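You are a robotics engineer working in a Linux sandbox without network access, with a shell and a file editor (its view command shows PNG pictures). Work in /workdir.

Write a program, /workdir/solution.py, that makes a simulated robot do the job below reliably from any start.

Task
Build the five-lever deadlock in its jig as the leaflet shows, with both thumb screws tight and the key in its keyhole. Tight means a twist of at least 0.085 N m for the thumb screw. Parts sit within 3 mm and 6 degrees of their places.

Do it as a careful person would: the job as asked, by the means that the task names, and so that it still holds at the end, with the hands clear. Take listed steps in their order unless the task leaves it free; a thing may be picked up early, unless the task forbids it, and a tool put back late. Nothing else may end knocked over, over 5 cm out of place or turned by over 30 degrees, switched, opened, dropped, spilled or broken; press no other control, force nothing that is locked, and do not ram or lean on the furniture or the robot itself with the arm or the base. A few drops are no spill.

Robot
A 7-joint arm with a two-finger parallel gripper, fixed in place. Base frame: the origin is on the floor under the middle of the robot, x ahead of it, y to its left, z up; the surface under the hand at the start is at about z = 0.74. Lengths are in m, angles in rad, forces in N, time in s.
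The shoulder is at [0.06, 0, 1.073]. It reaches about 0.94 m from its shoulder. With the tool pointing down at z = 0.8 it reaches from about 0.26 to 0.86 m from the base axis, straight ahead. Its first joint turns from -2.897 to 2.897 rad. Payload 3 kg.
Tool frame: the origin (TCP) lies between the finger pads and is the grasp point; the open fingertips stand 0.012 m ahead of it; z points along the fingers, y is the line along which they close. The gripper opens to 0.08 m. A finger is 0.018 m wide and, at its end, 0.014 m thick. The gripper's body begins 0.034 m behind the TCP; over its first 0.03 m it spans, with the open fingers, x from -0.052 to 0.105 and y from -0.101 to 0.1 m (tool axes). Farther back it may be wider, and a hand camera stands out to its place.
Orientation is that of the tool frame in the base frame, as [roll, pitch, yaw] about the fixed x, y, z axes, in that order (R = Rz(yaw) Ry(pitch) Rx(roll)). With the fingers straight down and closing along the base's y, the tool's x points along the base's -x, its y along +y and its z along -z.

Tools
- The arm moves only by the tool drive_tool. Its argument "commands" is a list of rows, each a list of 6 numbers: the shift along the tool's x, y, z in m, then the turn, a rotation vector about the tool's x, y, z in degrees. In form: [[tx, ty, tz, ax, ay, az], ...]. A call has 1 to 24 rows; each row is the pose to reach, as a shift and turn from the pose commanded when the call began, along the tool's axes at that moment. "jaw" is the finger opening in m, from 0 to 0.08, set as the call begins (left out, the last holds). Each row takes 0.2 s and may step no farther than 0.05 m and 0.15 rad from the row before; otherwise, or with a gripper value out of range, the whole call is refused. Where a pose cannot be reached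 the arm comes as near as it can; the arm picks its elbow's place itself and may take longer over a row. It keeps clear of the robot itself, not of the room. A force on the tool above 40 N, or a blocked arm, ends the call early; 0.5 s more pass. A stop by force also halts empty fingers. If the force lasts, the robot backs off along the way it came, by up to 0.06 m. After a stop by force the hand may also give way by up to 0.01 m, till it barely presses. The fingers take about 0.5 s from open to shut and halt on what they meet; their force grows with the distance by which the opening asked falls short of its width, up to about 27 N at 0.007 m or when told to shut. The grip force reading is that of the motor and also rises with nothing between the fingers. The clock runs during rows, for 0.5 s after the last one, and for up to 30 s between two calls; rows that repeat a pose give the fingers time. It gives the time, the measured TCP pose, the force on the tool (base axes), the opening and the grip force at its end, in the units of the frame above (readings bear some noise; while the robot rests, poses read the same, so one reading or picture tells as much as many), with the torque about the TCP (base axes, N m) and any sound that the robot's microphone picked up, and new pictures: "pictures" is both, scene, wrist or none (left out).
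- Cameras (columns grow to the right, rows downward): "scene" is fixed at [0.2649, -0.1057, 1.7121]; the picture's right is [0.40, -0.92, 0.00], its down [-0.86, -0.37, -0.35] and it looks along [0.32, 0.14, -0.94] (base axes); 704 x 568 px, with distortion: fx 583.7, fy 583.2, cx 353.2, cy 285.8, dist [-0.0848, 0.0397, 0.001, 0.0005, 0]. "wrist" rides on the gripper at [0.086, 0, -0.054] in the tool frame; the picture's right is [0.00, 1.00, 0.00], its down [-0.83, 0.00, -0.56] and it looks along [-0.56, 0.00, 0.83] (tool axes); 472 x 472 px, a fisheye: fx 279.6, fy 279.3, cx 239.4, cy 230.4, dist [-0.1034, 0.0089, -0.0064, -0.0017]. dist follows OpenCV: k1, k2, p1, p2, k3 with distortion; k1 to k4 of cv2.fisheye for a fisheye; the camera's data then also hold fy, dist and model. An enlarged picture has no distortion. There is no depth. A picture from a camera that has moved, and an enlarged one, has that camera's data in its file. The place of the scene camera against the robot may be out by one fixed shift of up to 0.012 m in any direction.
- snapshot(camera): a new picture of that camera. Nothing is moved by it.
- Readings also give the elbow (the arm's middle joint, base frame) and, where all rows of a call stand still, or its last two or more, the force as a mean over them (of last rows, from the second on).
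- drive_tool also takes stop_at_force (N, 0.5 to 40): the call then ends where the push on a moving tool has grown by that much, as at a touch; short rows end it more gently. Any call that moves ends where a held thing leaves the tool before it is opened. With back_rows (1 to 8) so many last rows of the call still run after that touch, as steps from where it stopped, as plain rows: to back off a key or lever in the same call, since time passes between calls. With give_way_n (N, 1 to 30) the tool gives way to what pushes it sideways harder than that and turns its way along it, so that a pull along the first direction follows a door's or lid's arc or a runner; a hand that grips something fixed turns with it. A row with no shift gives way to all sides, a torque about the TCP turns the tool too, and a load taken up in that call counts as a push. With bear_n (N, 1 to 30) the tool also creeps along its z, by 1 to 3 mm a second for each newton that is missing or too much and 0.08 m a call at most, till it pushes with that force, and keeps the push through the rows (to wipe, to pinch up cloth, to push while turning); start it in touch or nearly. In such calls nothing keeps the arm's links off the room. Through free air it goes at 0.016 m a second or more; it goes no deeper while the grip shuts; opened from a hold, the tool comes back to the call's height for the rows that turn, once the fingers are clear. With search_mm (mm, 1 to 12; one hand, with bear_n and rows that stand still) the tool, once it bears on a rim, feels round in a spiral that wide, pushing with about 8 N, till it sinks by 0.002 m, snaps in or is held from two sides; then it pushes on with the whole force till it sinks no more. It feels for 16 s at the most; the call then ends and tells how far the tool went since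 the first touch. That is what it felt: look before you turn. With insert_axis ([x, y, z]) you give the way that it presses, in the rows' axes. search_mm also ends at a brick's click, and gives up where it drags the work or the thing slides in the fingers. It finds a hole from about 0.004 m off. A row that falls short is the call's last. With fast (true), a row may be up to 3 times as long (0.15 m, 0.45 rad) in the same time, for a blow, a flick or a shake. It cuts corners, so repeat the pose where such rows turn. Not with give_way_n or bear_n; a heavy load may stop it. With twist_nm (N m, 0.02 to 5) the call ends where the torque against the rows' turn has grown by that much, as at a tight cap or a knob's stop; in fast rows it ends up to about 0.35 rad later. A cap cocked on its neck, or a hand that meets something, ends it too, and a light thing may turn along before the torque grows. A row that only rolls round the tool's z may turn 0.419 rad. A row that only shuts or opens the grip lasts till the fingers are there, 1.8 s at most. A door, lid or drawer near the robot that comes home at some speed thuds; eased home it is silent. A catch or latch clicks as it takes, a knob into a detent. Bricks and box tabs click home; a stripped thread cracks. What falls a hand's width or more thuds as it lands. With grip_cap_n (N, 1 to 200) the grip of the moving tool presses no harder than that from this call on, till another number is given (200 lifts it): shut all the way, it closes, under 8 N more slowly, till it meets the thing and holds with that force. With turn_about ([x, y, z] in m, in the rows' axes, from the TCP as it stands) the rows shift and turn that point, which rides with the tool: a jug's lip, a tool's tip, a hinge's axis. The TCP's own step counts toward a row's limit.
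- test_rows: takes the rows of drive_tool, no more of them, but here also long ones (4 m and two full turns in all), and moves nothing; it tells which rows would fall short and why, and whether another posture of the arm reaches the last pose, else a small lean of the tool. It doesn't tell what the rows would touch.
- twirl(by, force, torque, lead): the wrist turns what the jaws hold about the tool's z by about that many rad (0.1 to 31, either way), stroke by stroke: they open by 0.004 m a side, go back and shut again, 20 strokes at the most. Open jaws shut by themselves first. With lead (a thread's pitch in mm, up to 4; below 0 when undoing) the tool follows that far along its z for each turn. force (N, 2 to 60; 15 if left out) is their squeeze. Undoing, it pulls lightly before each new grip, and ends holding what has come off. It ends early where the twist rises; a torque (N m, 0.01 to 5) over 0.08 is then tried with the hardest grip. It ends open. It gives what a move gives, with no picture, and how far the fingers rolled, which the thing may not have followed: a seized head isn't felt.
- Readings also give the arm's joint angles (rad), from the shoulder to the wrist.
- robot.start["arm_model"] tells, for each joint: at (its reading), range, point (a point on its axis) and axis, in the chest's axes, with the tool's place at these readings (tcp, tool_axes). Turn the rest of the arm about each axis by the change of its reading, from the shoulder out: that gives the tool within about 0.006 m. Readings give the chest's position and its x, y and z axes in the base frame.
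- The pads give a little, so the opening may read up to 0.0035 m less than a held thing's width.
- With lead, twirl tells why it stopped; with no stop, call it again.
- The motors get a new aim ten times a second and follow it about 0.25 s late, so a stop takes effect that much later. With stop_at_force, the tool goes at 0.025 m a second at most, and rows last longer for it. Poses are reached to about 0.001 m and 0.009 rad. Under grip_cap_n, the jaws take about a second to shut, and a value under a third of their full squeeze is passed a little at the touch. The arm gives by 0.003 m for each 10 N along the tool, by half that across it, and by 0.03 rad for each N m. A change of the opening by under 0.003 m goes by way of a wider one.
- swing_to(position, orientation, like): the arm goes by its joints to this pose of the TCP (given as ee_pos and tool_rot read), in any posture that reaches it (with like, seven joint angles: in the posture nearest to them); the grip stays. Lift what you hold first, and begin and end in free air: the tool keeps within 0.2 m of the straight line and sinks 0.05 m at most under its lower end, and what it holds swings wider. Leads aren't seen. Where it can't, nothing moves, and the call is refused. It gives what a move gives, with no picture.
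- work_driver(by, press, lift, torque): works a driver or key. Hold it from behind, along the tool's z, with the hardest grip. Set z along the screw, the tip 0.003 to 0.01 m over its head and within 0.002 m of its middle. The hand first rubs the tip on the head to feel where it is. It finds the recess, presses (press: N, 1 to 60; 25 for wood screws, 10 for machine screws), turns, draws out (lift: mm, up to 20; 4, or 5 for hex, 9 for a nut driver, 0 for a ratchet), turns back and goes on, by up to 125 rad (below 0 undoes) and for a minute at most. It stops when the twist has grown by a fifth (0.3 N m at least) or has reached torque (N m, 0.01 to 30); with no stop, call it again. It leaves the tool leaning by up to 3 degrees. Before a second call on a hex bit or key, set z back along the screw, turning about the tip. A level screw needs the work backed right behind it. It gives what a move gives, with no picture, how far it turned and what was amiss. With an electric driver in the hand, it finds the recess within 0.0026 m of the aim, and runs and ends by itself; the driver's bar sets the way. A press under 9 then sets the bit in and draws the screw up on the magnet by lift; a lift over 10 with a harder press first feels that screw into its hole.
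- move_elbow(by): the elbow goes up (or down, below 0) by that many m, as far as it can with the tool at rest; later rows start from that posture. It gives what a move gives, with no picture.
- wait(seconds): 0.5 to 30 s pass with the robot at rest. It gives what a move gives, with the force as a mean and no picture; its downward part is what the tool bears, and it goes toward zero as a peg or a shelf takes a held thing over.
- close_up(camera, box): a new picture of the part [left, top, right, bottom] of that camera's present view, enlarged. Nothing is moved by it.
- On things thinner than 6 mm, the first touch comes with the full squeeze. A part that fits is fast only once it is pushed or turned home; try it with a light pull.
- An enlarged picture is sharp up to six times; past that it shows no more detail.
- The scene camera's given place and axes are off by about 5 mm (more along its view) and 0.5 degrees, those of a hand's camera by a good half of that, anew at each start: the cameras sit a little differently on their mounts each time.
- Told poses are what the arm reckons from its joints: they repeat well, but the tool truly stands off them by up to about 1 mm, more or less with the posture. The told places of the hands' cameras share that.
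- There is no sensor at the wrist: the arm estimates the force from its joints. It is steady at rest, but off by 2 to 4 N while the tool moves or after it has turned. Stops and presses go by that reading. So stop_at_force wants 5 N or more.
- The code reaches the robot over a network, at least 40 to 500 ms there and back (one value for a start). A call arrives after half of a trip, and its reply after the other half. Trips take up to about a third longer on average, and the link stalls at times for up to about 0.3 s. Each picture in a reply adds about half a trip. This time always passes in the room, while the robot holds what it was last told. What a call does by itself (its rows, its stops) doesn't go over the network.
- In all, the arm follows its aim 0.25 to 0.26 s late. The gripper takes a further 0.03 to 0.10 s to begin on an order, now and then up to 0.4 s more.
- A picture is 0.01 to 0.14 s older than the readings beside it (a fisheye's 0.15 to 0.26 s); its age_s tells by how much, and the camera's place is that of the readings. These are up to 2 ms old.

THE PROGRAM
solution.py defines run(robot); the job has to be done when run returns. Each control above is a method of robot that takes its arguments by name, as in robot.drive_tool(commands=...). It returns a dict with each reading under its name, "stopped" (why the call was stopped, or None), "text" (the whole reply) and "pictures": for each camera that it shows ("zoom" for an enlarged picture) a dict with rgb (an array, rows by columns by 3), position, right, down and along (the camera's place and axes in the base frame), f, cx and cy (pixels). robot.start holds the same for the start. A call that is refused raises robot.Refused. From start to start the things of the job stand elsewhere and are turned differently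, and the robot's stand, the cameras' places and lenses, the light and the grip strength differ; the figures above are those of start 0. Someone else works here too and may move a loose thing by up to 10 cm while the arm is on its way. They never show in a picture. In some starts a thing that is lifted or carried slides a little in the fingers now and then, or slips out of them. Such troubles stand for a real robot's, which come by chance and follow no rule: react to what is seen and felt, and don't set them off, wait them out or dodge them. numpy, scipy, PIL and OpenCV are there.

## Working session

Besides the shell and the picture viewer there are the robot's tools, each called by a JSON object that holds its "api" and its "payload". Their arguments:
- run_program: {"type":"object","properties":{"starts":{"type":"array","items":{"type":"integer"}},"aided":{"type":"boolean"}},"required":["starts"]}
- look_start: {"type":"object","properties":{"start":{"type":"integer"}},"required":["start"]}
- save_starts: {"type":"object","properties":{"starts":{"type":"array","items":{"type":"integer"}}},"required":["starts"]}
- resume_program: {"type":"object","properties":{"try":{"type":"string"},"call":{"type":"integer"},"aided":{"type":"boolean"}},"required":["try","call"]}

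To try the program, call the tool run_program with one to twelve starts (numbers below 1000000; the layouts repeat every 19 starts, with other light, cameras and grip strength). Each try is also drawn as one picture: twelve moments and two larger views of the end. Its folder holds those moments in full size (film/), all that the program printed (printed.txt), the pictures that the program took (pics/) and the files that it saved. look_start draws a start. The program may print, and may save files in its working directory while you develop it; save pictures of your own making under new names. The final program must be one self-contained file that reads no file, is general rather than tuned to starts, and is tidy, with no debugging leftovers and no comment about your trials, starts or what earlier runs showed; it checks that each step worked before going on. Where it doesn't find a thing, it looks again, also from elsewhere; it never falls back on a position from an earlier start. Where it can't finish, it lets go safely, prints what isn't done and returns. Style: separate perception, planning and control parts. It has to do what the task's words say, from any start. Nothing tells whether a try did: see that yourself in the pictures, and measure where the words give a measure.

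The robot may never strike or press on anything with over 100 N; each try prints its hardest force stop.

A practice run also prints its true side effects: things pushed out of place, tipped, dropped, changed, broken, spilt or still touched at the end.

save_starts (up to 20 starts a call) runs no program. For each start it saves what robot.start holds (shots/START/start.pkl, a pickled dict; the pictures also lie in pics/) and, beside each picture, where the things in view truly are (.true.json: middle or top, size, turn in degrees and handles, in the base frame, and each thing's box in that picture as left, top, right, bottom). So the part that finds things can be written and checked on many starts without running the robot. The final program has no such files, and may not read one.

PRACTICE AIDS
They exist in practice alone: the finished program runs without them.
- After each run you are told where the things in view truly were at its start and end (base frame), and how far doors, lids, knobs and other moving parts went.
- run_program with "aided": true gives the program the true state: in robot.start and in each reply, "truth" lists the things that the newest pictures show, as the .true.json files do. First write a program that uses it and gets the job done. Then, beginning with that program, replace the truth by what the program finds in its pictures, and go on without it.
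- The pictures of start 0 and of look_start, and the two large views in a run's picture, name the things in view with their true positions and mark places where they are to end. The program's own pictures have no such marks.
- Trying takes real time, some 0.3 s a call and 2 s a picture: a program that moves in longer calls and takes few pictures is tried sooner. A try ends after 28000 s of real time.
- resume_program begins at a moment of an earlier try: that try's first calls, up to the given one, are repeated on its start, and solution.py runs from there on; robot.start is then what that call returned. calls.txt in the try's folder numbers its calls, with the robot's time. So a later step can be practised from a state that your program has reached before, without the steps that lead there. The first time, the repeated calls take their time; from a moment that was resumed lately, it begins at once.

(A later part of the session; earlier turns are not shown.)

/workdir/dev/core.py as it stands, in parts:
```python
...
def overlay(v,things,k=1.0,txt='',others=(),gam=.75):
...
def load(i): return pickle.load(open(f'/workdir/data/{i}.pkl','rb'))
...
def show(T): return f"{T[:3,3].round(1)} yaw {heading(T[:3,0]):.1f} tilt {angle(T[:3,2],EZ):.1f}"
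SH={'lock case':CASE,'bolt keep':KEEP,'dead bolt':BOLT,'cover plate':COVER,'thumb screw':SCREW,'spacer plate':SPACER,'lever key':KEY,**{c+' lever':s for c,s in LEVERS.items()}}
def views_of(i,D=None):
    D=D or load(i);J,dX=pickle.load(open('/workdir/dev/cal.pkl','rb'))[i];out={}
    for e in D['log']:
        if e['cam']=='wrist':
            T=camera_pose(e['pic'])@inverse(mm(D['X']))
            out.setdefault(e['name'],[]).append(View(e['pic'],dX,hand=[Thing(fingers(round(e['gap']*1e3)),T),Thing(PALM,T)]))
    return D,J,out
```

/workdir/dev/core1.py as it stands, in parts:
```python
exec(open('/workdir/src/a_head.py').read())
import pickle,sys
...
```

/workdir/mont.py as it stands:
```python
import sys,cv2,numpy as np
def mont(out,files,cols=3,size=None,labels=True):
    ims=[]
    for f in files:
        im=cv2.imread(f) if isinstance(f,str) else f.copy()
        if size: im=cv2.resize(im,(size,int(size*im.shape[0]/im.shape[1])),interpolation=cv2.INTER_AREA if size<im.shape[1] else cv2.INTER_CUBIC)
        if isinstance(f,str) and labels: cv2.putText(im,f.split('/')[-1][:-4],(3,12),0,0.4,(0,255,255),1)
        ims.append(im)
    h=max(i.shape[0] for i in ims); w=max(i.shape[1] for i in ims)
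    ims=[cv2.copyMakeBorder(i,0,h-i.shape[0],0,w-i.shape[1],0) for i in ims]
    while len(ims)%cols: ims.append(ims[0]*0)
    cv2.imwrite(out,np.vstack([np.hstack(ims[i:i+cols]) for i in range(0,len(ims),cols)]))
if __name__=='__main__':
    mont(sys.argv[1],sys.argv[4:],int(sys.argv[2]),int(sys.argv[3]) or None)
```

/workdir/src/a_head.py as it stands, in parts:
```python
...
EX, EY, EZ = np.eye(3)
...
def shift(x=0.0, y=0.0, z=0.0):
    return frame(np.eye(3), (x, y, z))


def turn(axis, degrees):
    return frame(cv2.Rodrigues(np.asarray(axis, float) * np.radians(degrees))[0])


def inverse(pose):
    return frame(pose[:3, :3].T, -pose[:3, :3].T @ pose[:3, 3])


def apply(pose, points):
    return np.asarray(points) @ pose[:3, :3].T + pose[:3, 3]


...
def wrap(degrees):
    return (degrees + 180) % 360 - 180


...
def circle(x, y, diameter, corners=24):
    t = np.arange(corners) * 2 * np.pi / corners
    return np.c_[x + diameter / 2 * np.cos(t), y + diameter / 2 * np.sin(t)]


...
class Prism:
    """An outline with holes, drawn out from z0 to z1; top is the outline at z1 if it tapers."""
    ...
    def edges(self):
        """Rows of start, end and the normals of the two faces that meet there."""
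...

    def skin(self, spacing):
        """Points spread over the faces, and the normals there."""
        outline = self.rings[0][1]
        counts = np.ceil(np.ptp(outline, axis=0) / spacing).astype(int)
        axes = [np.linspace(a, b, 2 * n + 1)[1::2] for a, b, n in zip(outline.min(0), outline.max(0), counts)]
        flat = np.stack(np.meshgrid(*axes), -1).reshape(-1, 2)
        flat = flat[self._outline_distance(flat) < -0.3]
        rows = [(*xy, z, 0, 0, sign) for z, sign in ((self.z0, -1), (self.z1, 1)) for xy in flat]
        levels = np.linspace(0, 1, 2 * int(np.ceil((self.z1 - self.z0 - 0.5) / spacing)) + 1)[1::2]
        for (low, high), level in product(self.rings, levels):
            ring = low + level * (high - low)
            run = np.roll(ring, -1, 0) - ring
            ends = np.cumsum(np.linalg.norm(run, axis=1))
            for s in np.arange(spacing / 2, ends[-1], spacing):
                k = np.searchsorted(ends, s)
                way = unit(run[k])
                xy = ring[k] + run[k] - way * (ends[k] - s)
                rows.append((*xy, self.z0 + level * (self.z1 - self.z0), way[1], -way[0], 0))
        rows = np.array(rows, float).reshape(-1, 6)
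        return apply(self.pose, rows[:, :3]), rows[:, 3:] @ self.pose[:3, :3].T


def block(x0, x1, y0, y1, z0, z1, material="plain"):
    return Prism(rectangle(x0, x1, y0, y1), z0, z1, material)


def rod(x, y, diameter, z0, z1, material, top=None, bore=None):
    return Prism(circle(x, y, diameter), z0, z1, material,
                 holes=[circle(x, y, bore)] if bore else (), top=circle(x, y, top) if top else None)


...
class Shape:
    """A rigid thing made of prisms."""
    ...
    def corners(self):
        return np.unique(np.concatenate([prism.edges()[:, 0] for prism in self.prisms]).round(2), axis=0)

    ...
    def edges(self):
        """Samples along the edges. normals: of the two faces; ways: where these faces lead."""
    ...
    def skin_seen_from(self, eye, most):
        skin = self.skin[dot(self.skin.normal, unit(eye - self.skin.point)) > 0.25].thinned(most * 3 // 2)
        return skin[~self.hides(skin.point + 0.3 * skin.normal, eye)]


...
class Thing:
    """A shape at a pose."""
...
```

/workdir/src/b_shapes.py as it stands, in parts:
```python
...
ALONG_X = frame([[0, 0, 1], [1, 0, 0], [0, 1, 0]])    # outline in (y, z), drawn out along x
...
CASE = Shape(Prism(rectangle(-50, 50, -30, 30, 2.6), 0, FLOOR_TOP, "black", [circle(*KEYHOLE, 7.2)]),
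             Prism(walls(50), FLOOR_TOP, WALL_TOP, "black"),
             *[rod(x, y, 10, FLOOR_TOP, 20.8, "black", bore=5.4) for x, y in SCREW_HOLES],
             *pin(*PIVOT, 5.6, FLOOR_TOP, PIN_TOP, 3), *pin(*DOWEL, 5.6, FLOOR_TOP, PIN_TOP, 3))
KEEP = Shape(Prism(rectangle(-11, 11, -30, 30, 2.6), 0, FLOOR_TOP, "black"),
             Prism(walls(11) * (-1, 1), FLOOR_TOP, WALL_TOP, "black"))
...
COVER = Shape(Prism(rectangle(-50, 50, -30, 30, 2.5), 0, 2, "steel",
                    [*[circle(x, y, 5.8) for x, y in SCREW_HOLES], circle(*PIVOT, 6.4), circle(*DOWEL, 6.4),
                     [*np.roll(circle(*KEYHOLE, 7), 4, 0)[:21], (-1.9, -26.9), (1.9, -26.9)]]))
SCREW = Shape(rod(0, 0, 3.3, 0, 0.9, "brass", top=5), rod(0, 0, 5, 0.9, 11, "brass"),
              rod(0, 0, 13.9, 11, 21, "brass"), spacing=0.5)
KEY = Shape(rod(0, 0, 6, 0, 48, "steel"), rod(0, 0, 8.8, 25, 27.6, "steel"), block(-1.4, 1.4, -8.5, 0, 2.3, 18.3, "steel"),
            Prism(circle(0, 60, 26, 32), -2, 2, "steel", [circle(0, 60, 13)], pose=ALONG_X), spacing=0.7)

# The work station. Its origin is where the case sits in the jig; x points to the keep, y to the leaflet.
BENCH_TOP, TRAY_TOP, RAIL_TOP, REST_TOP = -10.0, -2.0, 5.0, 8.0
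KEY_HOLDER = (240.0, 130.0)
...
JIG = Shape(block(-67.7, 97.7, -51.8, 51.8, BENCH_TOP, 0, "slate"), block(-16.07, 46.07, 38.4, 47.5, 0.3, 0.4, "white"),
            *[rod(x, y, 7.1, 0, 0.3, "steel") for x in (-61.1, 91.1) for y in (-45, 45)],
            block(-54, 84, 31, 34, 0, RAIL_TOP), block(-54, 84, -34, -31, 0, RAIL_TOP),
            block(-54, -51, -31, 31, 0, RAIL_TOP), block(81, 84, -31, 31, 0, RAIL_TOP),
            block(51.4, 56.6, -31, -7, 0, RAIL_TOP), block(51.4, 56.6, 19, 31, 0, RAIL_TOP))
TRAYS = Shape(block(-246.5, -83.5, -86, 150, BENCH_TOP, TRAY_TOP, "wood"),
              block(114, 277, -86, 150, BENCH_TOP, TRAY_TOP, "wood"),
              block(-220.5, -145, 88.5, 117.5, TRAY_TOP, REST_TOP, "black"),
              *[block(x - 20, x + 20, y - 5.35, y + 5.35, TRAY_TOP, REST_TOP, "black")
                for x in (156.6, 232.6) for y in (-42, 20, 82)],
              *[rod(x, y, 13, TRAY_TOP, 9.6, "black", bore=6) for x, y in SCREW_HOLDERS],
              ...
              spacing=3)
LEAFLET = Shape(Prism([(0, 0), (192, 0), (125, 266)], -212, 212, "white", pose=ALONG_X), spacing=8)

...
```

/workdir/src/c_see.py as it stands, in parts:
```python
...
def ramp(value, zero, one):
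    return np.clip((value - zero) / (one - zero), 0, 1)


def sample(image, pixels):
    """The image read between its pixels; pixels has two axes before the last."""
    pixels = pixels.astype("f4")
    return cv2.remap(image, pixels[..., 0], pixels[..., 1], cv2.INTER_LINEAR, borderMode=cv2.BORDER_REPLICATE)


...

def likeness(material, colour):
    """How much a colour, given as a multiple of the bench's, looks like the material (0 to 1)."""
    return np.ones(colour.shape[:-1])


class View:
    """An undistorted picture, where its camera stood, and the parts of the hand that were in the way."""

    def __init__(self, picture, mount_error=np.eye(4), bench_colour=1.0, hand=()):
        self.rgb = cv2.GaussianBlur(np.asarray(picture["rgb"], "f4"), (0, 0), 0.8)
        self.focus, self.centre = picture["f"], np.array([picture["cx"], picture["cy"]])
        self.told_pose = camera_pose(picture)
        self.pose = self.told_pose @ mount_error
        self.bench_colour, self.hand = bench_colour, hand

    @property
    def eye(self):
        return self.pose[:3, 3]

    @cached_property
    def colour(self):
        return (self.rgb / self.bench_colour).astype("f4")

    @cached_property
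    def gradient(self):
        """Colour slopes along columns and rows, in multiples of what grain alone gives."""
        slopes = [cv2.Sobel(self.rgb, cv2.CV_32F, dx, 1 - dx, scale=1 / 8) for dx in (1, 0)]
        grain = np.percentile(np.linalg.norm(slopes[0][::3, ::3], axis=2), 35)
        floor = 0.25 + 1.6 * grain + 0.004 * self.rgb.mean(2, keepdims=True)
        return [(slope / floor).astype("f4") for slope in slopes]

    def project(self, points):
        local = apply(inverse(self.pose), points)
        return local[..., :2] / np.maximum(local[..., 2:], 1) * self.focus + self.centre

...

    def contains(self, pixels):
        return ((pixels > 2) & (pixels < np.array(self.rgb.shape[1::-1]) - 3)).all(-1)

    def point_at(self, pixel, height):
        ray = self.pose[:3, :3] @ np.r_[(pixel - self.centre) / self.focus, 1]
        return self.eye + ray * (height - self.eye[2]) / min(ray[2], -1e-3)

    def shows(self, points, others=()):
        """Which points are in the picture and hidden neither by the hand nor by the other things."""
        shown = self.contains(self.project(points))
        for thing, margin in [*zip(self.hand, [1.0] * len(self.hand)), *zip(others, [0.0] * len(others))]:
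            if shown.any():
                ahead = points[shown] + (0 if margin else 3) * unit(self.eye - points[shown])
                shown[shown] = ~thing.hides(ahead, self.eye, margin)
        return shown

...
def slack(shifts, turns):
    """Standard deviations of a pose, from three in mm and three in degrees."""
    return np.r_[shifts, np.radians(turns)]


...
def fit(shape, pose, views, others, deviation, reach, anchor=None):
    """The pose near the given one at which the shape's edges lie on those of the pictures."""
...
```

View /workdir/pics/a.png

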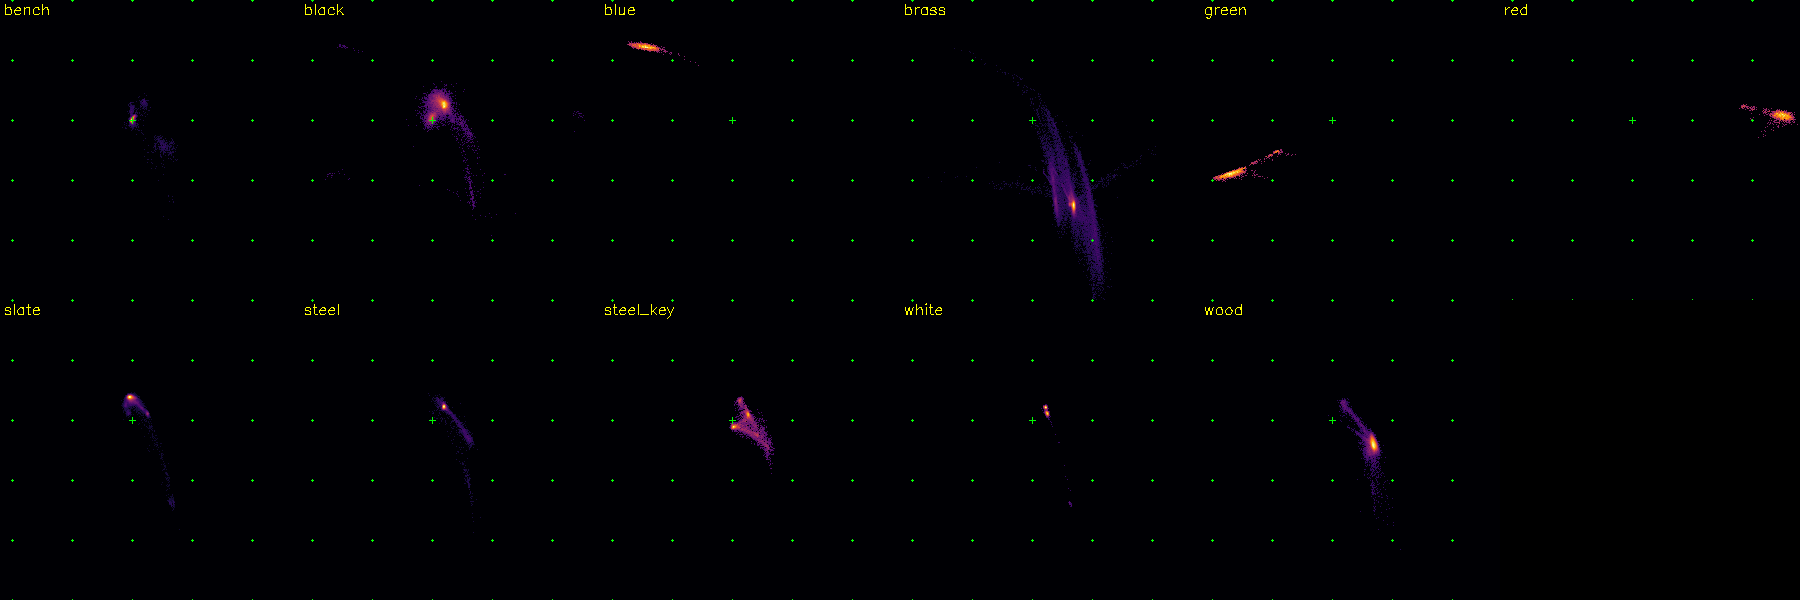

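```bash
cd /workdir; python - <<'E'
s=open('src/c_see.py').read()
a=s.index("def likeness(");b=s.index("class View:")
s=s[:a]+'''# Colours as multiples of the bench's: ranges of log(red / green), log(blue / green) and brightness.
COLOURS = {
    "bench": [((-0.04, 0.04), (-0.05, 0.05), (0.2, 9))],
    "wood": [((0.25, 0.45), (-0.36, -0.08), (0.2, 1.6))],
    "slate": [((-0.08, 0.045), (0.1, 0.27), (0.3, 1.4))],
    "brass": [((0.05, 0.7), (-9, -0.39), (0.15, 9)), ((0.05, 0.29), (-9, -0.04), (1.45, 9))],
    "steel": [((0.05, 0.18), (0.03, 0.19), (0.62, 9))],
    "paper": [((0.06, 0.2), (0.0, 0.19), (0.62, 9))],
    "chrome": [((0.04, 0.27), (-0.2, 0.14), (0.3, 9))],
    "white": [((0.06, 0.2), (0.0, 0.17), (0.95, 9))],
    "black": [((0.04, 0.22), (0.02, 0.25), (-1, 0.72)), ((-0.2, 0.22), (-0.12, 0.3), (-1, 0.24))],
    "red": [((0.65, 9), (-0.25, 0.3), (0.3, 9))],
    "green": [((-9, -0.2), (-0.7, -0.1), (0.3, 9))],
    "blue": [((-9, -0.2), (0.3, 9), (0.3, 9))],
}


def likeness(material, colour):
    """How much a colour, given as a multiple of the bench's, looks like the material (0 to 1)."""
    red, green, blue = np.moveaxis(np.log(colour + 0.05), -1, 0)
    measures = (red - green, 0.03), (blue - green, 0.04), (colour.max(-1), 0.1)
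    return np.max([np.min([ramp(np.minimum(value - low, high - value), -soft, soft)
                           for (value, soft), (low, high) in zip(measures, ranges)], axis=0)
                   for ranges in COLOURS[material]], axis=0)


def bench_colour(rgb):
    """The commonest green of a wide picture."""
    pixels = cv2.blur(np.asarray(rgb, "f4"), (5, 5))[::4, ::4].reshape(-1, 3) + 1
    tint = np.log(pixels[:, [0, 2]] / pixels[:, 1:2])
    green = tint.sum(1) <= min(-0.12, np.percentile(tint.sum(1), 50))
    if green.sum() < 50:
        return np.median(pixels, axis=0)
    counts, *bounds = np.histogram2d(*tint[green].T, 60, [(-0.7, 0.5)] * 2)
    peak = np.unravel_index(cv2.GaussianBlur(counts, (3, 3), 0).argmax(), counts.shape)
    mode = [bound[k] + 0.01 for bound, k in zip(bounds, peak)]
    return np.median(pixels[np.abs(tint - mode).max(1) < 0.04], axis=0)


'''+s[b:]
s=s.replace('''    def contains(self, pixels):
        return ((pixels > 2) & (pixels < np.array(self.rgb.shape[1::-1]) - 3)).all(-1)

    def point_at(self, pixel, height):
        ray = self.pose[:3, :3] @ np.r_[(pixel - self.centre) / self.focus, 1]
        return self.eye + ray * (height - self.eye[2]) / min(ray[2], -1e-3)
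''','''    def border(self, pixels):
        """How far inside the picture these pixels are."""
        return np.minimum(pixels, np.array(self.rgb.shape[1::-1]) - 1 - pixels).min(-1)

    def without(self, things):
        """The picture's colours with the hand and these things painted over in the bench's colour."""
        colour = self.colour.copy()
        for thing in (*things, *self.hand):
            for prism in thing.shape.prisms:
                corners = np.clip(self.project(apply(thing.pose, prism.corners)), -2e4, 2e4)
                cv2.fillConvexPoly(colour, cv2.convexHull(corners.astype(np.int32)), (1, 1, 1))
        return colour
''').replace("shown = self.contains(self.project(points))","shown = self.border(self.project(points)) > 2")
s+='''

class Chart:
    """What some views show of a level rectangle, as if seen from straight above."""

    def __init__(self, views, plane, half_size, ignored=()):
        self.views, self.plane, self.half_size = views, plane, np.array(half_size, float)
        self.pictures = [view.without(ignored) for view in views]

    def colours(self, height, pitch):
        x, y = np.meshgrid(*[np.arange(-half, half, pitch) for half in self.half_size])
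        points = apply(self.plane, np.stack([x, y, np.full_like(x, height)], -1))
        colours, best = np.ones(points.shape, "f4"), np.zeros(x.shape)
        for view, picture in zip(self.views, self.pictures):
            pixels = view.project(points)
            border = view.border(pixels)
            better = border > best
            colours[better], best[better] = sample(picture, pixels)[better], border[better]
        return colours

    def best_view(self, point):
        return max(self.views, key=lambda view: view.border(view.project(point)))

    def guesses(self, shape, attitude, yaws, count):
        """The poses in this attitude at which the shape's colours are met best."""
        pitch = np.clip(shape.radius / 24, 1.3, 6)
        skin = shape.skin_seen_from(1e4 * attitude[2, :3], 4000)
        points = apply(attitude, skin.point - shape.middle)
        lift = -apply(attitude, shape.corners - shape.middle)[:, 2].min()
        colours = self.colours(lift + points[:, 2].mean(), pitch)
        names, counts = np.unique(skin.material, return_counts=True)
        maps = {names[k]: likeness(names[k], colours).astype("f4")
                for k in np.argsort(-counts) if counts[k] > 0.1 * len(skin)}
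        scores = np.array([self._match(maps, skin.material, apply(turn(EZ, yaw), points) / pitch) for yaw in yaws])
        poses = []
        while len(poses) < count and scores.max() > 0.25:
            k, row, column = np.unravel_index(scores.argmax(), scores.shape)
            place = np.array([column, row]) * pitch - self.half_size
            poses.append(self.plane @ shift(*place, lift) @ turn(EZ, yaws[k]) @ attitude @ shift(*-shape.middle))
            scores[abs(wrap(yaws - yaws[k])) < 50, max(row - 9, 0):row + 10, max(column - 9, 0):column + 10] = 0
        return poses

    @staticmethod
    def _match(maps, materials, cells):
        """For each place: how well every material is met, while the main one ends at the outline."""
        half = int(np.abs(cells[:, :2]).max()) + 7
        columns, rows = np.round(cells[:, :2] + half).astype(int).T
        kernels = {name: np.zeros((2 * half + 1,) * 2, "f4") for name in maps}
        for name, kernel in kernels.items():
            np.add.at(kernel, (rows[materials == name], columns[materials == name]), 1 / np.sum(materials == name))
        gap = cv2.distanceTransform((sum(kernels.values()) == 0).astype(np.uint8), cv2.DIST_L2, 3)
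        ring = (gap > 2.5) & (gap < 5.5)
        kernels[next(iter(maps))] -= 0.7 * ring / ring.sum()
        return np.min([cv2.filter2D(maps[name], -1, kernels[name], borderType=cv2.BORDER_CONSTANT)
                       for name in maps], axis=0)


def find_station(view):
    """The pose of the work station, by the jig between its two trays; None if it is not in the picture."""
    chart = Chart([view], shift(300, 0, BENCH_HEIGHT), (800, 1100))
    guesses = chart.guesses(STATION, np.eye(4), np.arange(0, 360, 5), 2)
    found = max((fit(STATION, pose, [view], (), slack((12, 12, 0.1), (0.01, 0.01, 3)), 25) for pose in guesses),
                key=lambda sighting: sighting.quality, default=None)
    return found.pose if found and found.quality > 0.25 else None


def find_leaflet(views, station):
    """The leaflet stands somewhere behind the jig; it is found by the lower margin of its sheet."""
    chart = Chart(views, station @ shift(0, 230, BENCH_TOP), (480, 130))
    margin = Shape(block(-212, 212, 0, 30, 0, 1, "paper"), spacing=2)
    guesses = chart.guesses(margin, np.eye(4), np.arange(-20, 21, 2), 2)
    found = max((fit(LEAFLET, pose, views, (), slack((15, 6, 0.1), (0.01, 0.01, 2)), 20) for pose in guesses),
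                key=lambda sighting: sighting.edges, default=None)
    return found if found and found.edges > 0.3 else None


def search(part, chart, others, attitudes):
    """All sightings of the part that the chart suggests, the best first."""
    found = []
    for attitude in attitudes:
        yaws = np.arange(0, 360, 360 if part.round and abs(attitude[2, 2]) > 0.99 else 12)
        for pose in chart.guesses(part.shape, attitude, yaws, 3):
            view = chart.best_view(apply(pose, part.shape.middle))
            found.append(fit(part.shape, pose, [view], others, slack((5, 5, 8), (7, 7, 8)), 7))
    return sorted(found, key=lambda sighting: -sighting.quality)
'''
open('src/c_see.py','w').write(s)
s=open('src/a_head.py').read()
s=s.replace('''    def skin(self, spacing):
        """Points spread''','''    @cached_property
    def corners(self):
        return np.unique(self.edges()[:, 0].round(2), axis=0)

    def skin(self, spacing):
        """Points spread''').replace("return np.unique(np.concatenate([prism.edges()[:, 0] for prism in self.prisms]).round(2), axis=0)","return np.concatenate([prism.corners for prism in self.prisms])")
open('src/a_head.py','w').write(s)
s=open('src/b_shapes.py').read()
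a=s.index("KEY = Shape(");b=s.index("# The work station")
s=s[:a]+'''KEY = Shape(rod(0, 0, 6, 0, 48, "chrome"), rod(0, 0, 8.8, 25, 27.6, "chrome"),
            block(-1.4, 1.4, -8.5, 0, 2.3, 18.3, "chrome"),
            Prism(circle(0, 60, 26, 32), -2, 2, "chrome", [circle(0, 60, 13)], pose=ALONG_X), spacing=0.7)

'''+s[b:]
s=s.replace("BENCH_TOP, TRAY_TOP, RAIL","BENCH_HEIGHT = 740.0\nBENCH_TOP, TRAY_TOP, RAIL",1).replace("LEAFLET = Shape(","STATION = Shape(*JIG.prisms[:2], *TRAYS.prisms[:2], spacing=3)\nLEAFLET = Shape(")
open('src/b_shapes.py','w').write(s)
E
cd dev; python - <<'E'
s=open('core.py').read()
s=s.replace("View(e['pic'],dX,hand","View(e['pic'],dX,bc,hand").replace("[i];out={}","[i];out={};bc=bench_colour(D['log'][2]['pic']['rgb'])")
s+='''def undist(p):
    K=np.array([[p['f'],0,p['cx']],[0,p['fy'],p['cy']],[0,0,1]]);K2=K.copy();K2[1,1]=p['f'];q=dict(p);q['rgb']=cv2.undistort(p['rgb'],K,np.array(p['dist']),None,K2);return q
'''
open('core.py','w').write("import os;os.environ['OMP_NUM_THREADS']=os.environ['OPENBLAS_NUM_THREADS']='1'\n"+s)
E
cat > t.py <<'E'
from core import *
S,B=pickle.load(open('col.pkl','rb'));ims=[]
for i in range(19):
    D,J,V=views_of(i);p=undist(D['sc']);t=time.time()
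    v=View(p,bench_colour=bench_colour(p['rgb']));s=find_station(v);t1=time.time()
    q=None if s is None else fit(STATION,s,[v],(),slack((2,2,.1),(.01,.01,1)),3)
    lf=find_leaflet(V['survey'],J)
    print(i,V['wide'][0].bench_colour/B[i],None if s is None else show(inverse(J)@s)+f' {q.edges:.2f} {q.faces:.2f}',f'{t1-t:.1f}s',lf and (show(inverse(J)@lf.pose),round(float(lf.edges),2)),f'{time.time()-t1:.1f}s')
    if i in(3,9,4):
        v=View(D['log'][-1]['pic']);ims.append(overlay(v,[lf] if lf else [],.67))
        if i==4: ims.append(overlay(V['fingers'][1],[lf] if lf else []))
mont('../pics/a.png',ims,4)
E
python t.py
```

```text
0 [1.11 1.12 1.11] [ 4.5 -3.9  0.2] yaw 0.3 tilt 0.0 0.55 0.63 0.7s ('[171.8 349.8 -10. ] yaw 0.1 tilt 0.0', 0.68) 0.2s
1 [1.09 1.09 1.09] [ 2.9 -3.   0.6] yaw -0.4 tilt 0.0 0.51 0.74 0.6s ('[-61.7 207.9 -10. ] yaw -1.5 tilt 0.0', 0.75) 0.2s
2 [1.03 1.03 1.03] [ 7.5 -0.7 -0.8] yaw 0.5 tilt 0.0 0.53 0.64 0.6s ('[-40.8 232.5 -10. ] yaw 2.2 tilt 0.0', 0.85) 0.2s
3 [1.09 1.09 1.1 ] [-4.4 12.4 -0.1] yaw 0.2 tilt 0.0 0.58 0.65 0.6s ('[ 83.5 203.4 -10. ] yaw -2.9 tilt 0.0', 0.72) 0.2s
4 [1.07 1.07 1.07] [-4.   3.4  0.4] yaw 1.3 tilt 0.0 0.62 0.72 0.6s ('[-74.  182.6 -10. ] yaw -3.4 tilt 0.0', 0.78) 0.2s
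5 [0.92 0.92 0.91] [ 8.  -0.2  0.1] yaw 0.3 tilt 0.0 0.48 0.65 0.6s ('[  9.6 217.1 -10. ] yaw 2.4 tilt 0.0', 0.86) 0.2s
6 [0.99 0.99 0.99] [ -2.4 -13.1  -0. ] yaw -0.1 tilt 0.0 0.44 0.69 0.6s ('[ -9.1 220.3 -10. ] yaw 7.3 tilt 0.0', 0.87) 0.2s
7 [1.04 1.04 1.04] [-13.9 -17.6  -0.1] yaw 0.7 tilt 0.0 0.60 0.71 0.6s ('[ 77.5 188.9 -10. ] yaw -1.9 tilt 0.0', 0.79) 0.1s
8 [1.04 1.03 1.03] [-11.3  -6.8  -0.2] yaw -0.1 tilt 0.0 0.61 0.74 0.6s ('[-34.4 225.4 -10. ] yaw 2.8 tilt 0.0', 0.84) 0.1s
9 [1.06 1.06 1.06] [ 8.8 12.9 -0.2] yaw -0.4 tilt 0.0 0.62 0.74 0.6s ('[-70.4 229.3 -10. ] yaw -1.7 tilt 0.0', 0.79) 0.2s
10 [0.98 0.98 0.98] [-0.7 15.2 -0.7] yaw 0.3 tilt 0.0 0.53 0.72 0.6s ('[-78.  230.6 -10. ] yaw 0.4 tilt 0.0', 0.77) 0.2s
11 [0.96 0.96 0.96] [ 3.6 -9.4 -0.1] yaw 0.3 tilt 0.0 0.47 0.58 0.6s ('[ 69.9 234.5 -10. ] yaw 2.4 tilt 0.0', 0.81) 0.2s
12 [1.12 1.12 1.12] [ -5.6 -17.9  -0.1] yaw 0.4 tilt 0.0 0.52 0.66 0.6s ('[ 34.7 209.  -10. ] yaw 4.4 tilt 0.0', 0.84) 0.1s
13 [1.01 1.01 1.01] [ 13.9 -13.5   0.4] yaw -0.5 tilt 0.0 0.53 0.71 0.6s ('[ -9.7 231.1 -10. ] yaw 2.6 tilt 0.0', 0.88) 0.2s
14 [1.22 1.22 1.22] [2.3 1.1 0.3] yaw 0.2 tilt 0.0 0.69 0.71 0.6s ('[101.7 212.7 -10. ] yaw 2.5 tilt 0.0', 0.54) 0.2s
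15 [1.08 1.08 1.08] [  1.3 -14.2   0.1] yaw 0.6 tilt 0.0 0.56 0.72 0.6s ('[ 19.1 193.7 -10. ] yaw 1.2 tilt 0.0', 0.79) 0.1s
16 [0.99 0.98 0.98] [ -0.6 -12.1  -0.5] yaw -0.5 tilt 0.0 0.59 0.62 0.6s ('[-11.7 237.  -10. ] yaw 1.5 tilt 0.0', 0.89) 0.1s
17 [1.15 1.15 1.15] [-7.7 13.5 -0. ] yaw -0.2 tilt 0.0 0.60 0.68 0.6s ('[ 47.  217.8 -10. ] yaw 3.9 tilt 0.0', 0.76) 0.2s
18 [1.13 1.13 1.13] [-14.4   8.7  -0.3] yaw -0.1 tilt 0.0 0.54 0.61 0.6s ('[-38.2 226.2 -10. ] yaw -2.5 tilt 0.0', 0.84) 0.2s
```

View /workdir/pics/a.png

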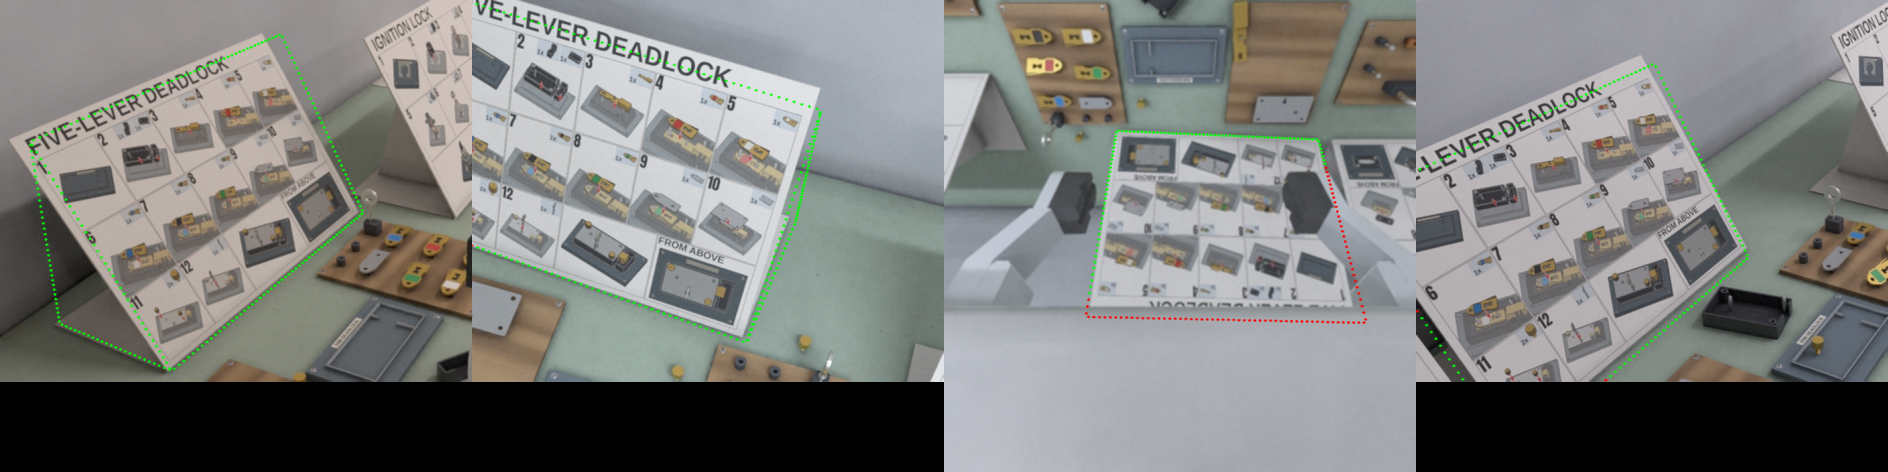

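```bash
cd /workdir; python - <<'E'
s=open('src/c_see.py').read()
s=s.replace('''margin = Shape(block(-212, 212, 0, 30, 0, 1, "paper"), spacing=2)''','''margin = Shape(block(-210, 210, 0, 20, 0, 1, "paper"), block(-210, 210, -15, 0, 0, 1, "bench"), spacing=2)''').replace("scores.max() > 0.25","scores.max() > 0.2")
open('src/c_see.py','w').write(s)
s=open('src/b_shapes.py').read()
s=s.replace('[(0, 0), (192, 0), (125, 266)], -212, 212, "white"','[(0, 0), (192, 0), (150, 262)], -210, 210, "paper"')
open('src/b_shapes.py','w').write(s)
E
cd dev; cat > t.py <<'E'
from core import *
from types import SimpleNamespace as NS
G=pickle.load(open('gt.pkl','rb'));ims=[]
I=np.eye(4);R=lambda a:turn(EX,a)
for i in range(19):
    D,J,V=views_of(i);t=time.time()
    lf=find_leaflet(V['survey'],J)
    if i in(0,3,14): ims+=[overlay(View(D['log'][-1]['pic']),[lf],.5),overlay(V['fingers'][1],[lf],.6)]
    fix=[Thing(TRAYS,J),Thing(JIG,J)];known=[lf];out=[f'{show(inverse(J)@lf.pose)[:-9]}']
    for n in ['lock case','cover plate','red lever','green lever','blue lever','white lever','black lever','dead bolt','spacer plate','bolt keep','thumb screw','thumb screw']:
        sh=SH[n];ch=Chart(V['survey'],J@shift(0,0,-4),(340,280),known)
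        att=[I,R(180),R(90)] if sh is SCREW else [I,R(35),R(-35)] if sh not in(CASE,KEEP,COVER) else [I]
        F=search(NS(shape=sh,round=sh is SCREW),ch,fix+known,att)
        def err(f): return min((np.linalg.norm(apply(f.pose,P)-apply(p,P),axis=1).max() for m,p in G[i] if m==n for P in [sh.corners*[0,0,1] if sh is SCREW else sh.corners]))
        if not F: out.append(n[:3]+' NONE');continue
        wrong=max([f.quality for f in F if err(f)>12],default=0)
        out.append(f"{n[:3]} {F[0].quality:.2f}/{wrong:.2f}"+(f" E{err(F[0]):.0f}" if err(F[0])>5 else ''));known.append(F[0])
    print(i,*out,f'{time.time()-t:.0f}s',sep='|')
mont('../pics/a.png',ims,6)
E
python t.py
```

```text
0|[ 91.2 212.6 -10. ] yaw 0.1|loc 0.60/0.48|cov 0.88/0.66|red 0.83/0.79 E8|gre 0.83/0.23 E10|blu 0.71/0.50 E8|whi 0.88/0.11|bla 0.79/0.13|dea 0.67/0.38|spa 0.83/0.82 E8|bol 0.72/0.69|thu 0.92/0.59|thu 0.79/0.52 E6|15s
1|[-64.6 208.  -10. ] yaw -1.5|loc 0.62/0.42|cov 0.80/0.59|red 0.82/0.79 E9|gre 0.83/0.19 E10|blu 0.73/0.60 E7|whi 0.89/0.12|bla 0.72/0.68|dea 0.75/0.51 E6|spa 0.92/0.54|bol 0.66/0.53|thu 0.98/0.66 E9|thu 0.77/0.55|15s
2|[-41.2 222.3 -10. ] yaw 2.1|loc 0.59/0.47 E5|cov 0.80/0.58|red 0.77/0.75 E8|gre 0.78/0.12|blu 0.68/0.54 E9|whi 0.79/0.09|bla 0.73/0.25|dea 0.67/0.35|spa 0.80/0.78|bol 0.57/0.45|thu 0.98/0.69 E9|thu 0.94/0.60 E9|15s
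3|[ 82.1 194.4 -10. ] yaw -3.0|loc 0.70/0.55|cov 0.81/0.60|red 0.82/0.80 E7|gre 0.82/0.12|blu 0.72/0.53 E8|whi 0.88/0.07|bla 0.79/0.23|dea 0.68/0.34|spa 0.85/0.47 E5|bol 0.78/0.67|thu 0.88/0.60|thu 0.79/0.58 E8|15s
4|[-72.4 182.5 -10. ] yaw -3.4|loc 0.62/0.51 E6|cov 0.80/0.60|red 0.80/0.80 E27|gre 0.82/0.22|blu 0.70/0.53|whi 0.87/0.11|bla 0.81/0.14|dea 0.67/0.37|spa 0.75/0.39|bol 0.71/0.62|thu 0.83/0.58 E5|thu 0.83/0.58 E6|15s
5|[  8.7 207.4 -10. ] yaw 2.3|loc 0.73/0.51|cov 0.81/0.60|red 0.83/0.82 E6|gre 0.83/0.16|blu 0.73/0.58 E8|whi 0.74/0.67|bla 0.81/0.16 E6|dea 0.66/0.38|spa 0.84/0.45|bol 0.74/0.74 E63|thu 0.92/0.65|thu 0.15/0.15 E65|15s
6|[ -8.5 210.7 -10. ] yaw 7.3|loc 0.66/0.53|cov 0.83/0.61|red 0.79/0.76|gre 0.83/0.11 E10|blu 0.74/0.60 E10|whi 0.80/0.66|bla 0.86/0.13|dea 0.72/0.64|spa 0.85/0.81|bol 0.64/0.49|thu 0.98/0.98 E15|thu 0.97/0.66 E10|15s
7|[ 76.4 179.8 -10. ] yaw -1.9|loc 0.56/0.46 E9|cov 0.80/0.59|red 0.83/0.82 E10|gre 0.85/0.85 E14|blu 0.73/0.65 E10|whi 0.88/0.15|bla 0.81/0.16|dea 0.69/0.36|spa 0.86/0.42 E8|bol 0.74/0.48|thu 0.98/0.62|thu 0.97/0.62 E7|15s
8|[-27.1 223.8 -10. ] yaw 2.8|loc 0.69/0.52|cov 0.81/0.59|red 0.80/0.79 E7|gre 0.81/0.21|blu 0.70/0.56 E8|whi 0.87/0.11 E6|bla 0.77/0.26|dea 0.64/0.30|spa 0.83/0.36|bol 0.68/0.49 E5|thu 0.88/0.64 E7|thu 0.52/0.50 E7|14s
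9|[-68.8 229.3 -10. ] yaw -1.7|loc 0.62/0.47|cov 0.84/0.65|red 0.77/0.74|gre 0.76/0.74|blu 0.65/0.35 E9|whi 0.80/0.07|bla 0.74/0.12|dea 0.74/0.54|spa 0.79/0.41|bol 0.49/0.46 E11|thu 0.96/0.64 E9|thu 0.80/0.60|14s
10|[-79.8 230.5 -10. ] yaw 0.4|loc 0.70/0.60|cov 0.81/0.60|red 0.81/0.79 E6|gre 0.82/0.29|blu 0.72/0.54 E8|whi 0.87/0.12|bla 0.80/0.15|dea 0.65/0.33|spa 0.83/0.82|bol 0.62/0.49|thu 0.92/0.92 E14|thu 0.77/0.51|14s
11|[ 69.1 224.4 -10. ] yaw 2.3|loc 0.67/0.52|cov 0.80/0.59|red 0.81/0.78 E7|gre 0.82/0.25|blu 0.73/0.57 E7|whi 0.86/0.18|bla 0.81/0.13|dea 0.70/0.46|spa 0.82/0.78 E5|bol 0.78/0.73|thu 0.83/0.60 E11|thu 0.81/0.57 E5|15s
12|[ 33.5 201.  -10. ] yaw 4.4|loc 0.64/0.55|cov 0.77/0.58|red 0.76/0.29|gre 0.76/0.16|blu 0.65/0.59 E7|whi 0.80/0.09|bla 0.73/0.11|dea 0.71/0.39|spa 0.78/0.52|bol 0.62/0.48|thu 0.83/0.59 E8|thu 0.81/0.55 E8|15s
13|[-10.5 221.1 -10. ] yaw 2.6|loc 0.33/0.32 E8|cov 0.79/0.58|red 0.81/0.78 E6|gre 0.73/0.71|blu 0.68/0.52 E7|whi 0.84/0.12|bla 0.78/0.12|dea 0.71/0.41|spa 0.83/0.83 E17|bol 0.74/0.67|thu 0.80/0.56 E10|thu 0.72/0.45|15s
14|[ 99.9 203.  -10. ] yaw 2.5|loc 0.64/0.53 E6|cov 0.79/0.58|red 0.80/0.78 E10|gre 0.80/0.12|blu 0.70/0.65 E7|whi 0.84/0.08|bla 0.75/0.13|dea 0.65/0.41|spa 0.81/0.81|bol 0.78/0.57|thu 0.96/0.66 E6|thu 0.86/0.61 E7|15s
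15|[ 19.3 185.  -10. ] yaw 1.3|loc 0.61/0.42|cov 0.81/0.58|red 0.84/0.83 E8|gre 0.83/0.23|blu 0.72/0.58 E8|whi 0.89/0.10|bla 0.85/0.26 E6|dea 0.70/0.35|spa 0.91/0.91 E15|bol 0.69/0.64|thu 0.96/0.64|thu 0.81/0.63 E8|15s
16|[-12.7 227.2 -10. ] yaw 1.4|loc 0.66/0.49|cov 0.80/0.59|red 0.84/0.81 E8|gre 0.83/0.31|blu 0.75/0.68|whi 0.89/0.13|bla 0.84/0.15|dea 0.76/0.47 E8|spa 0.92/0.92 E12|bol 0.65/0.50|thu 0.85/0.83 E6|thu 0.83/0.83 E34|15s
17|[ 46.4 208.6 -10. ] yaw 3.4|loc 0.60/0.47|cov 0.79/0.58|red 0.80/0.78 E9|gre 0.79/0.17 E9|blu 0.70/0.52|whi 0.83/0.11|bla 0.76/0.14|dea 0.66/0.34|spa 0.83/0.81 E9|bol 0.61/0.44|thu 0.81/0.60 E6|thu 0.78/0.56|14s
18|[-38.  216.5 -10. ] yaw -2.4|loc 0.74/0.58|cov 0.82/0.59|red 0.84/0.84 E15|gre 0.85/0.12|blu 0.73/0.58 E7|whi 0.91/0.14|bla 0.89/0.14|dea 0.69/0.30|spa 0.83/0.81 E7|bol 0.62/0.61|thu 0.95/0.63 E10|thu 0.84/0.63 E8|14s
```

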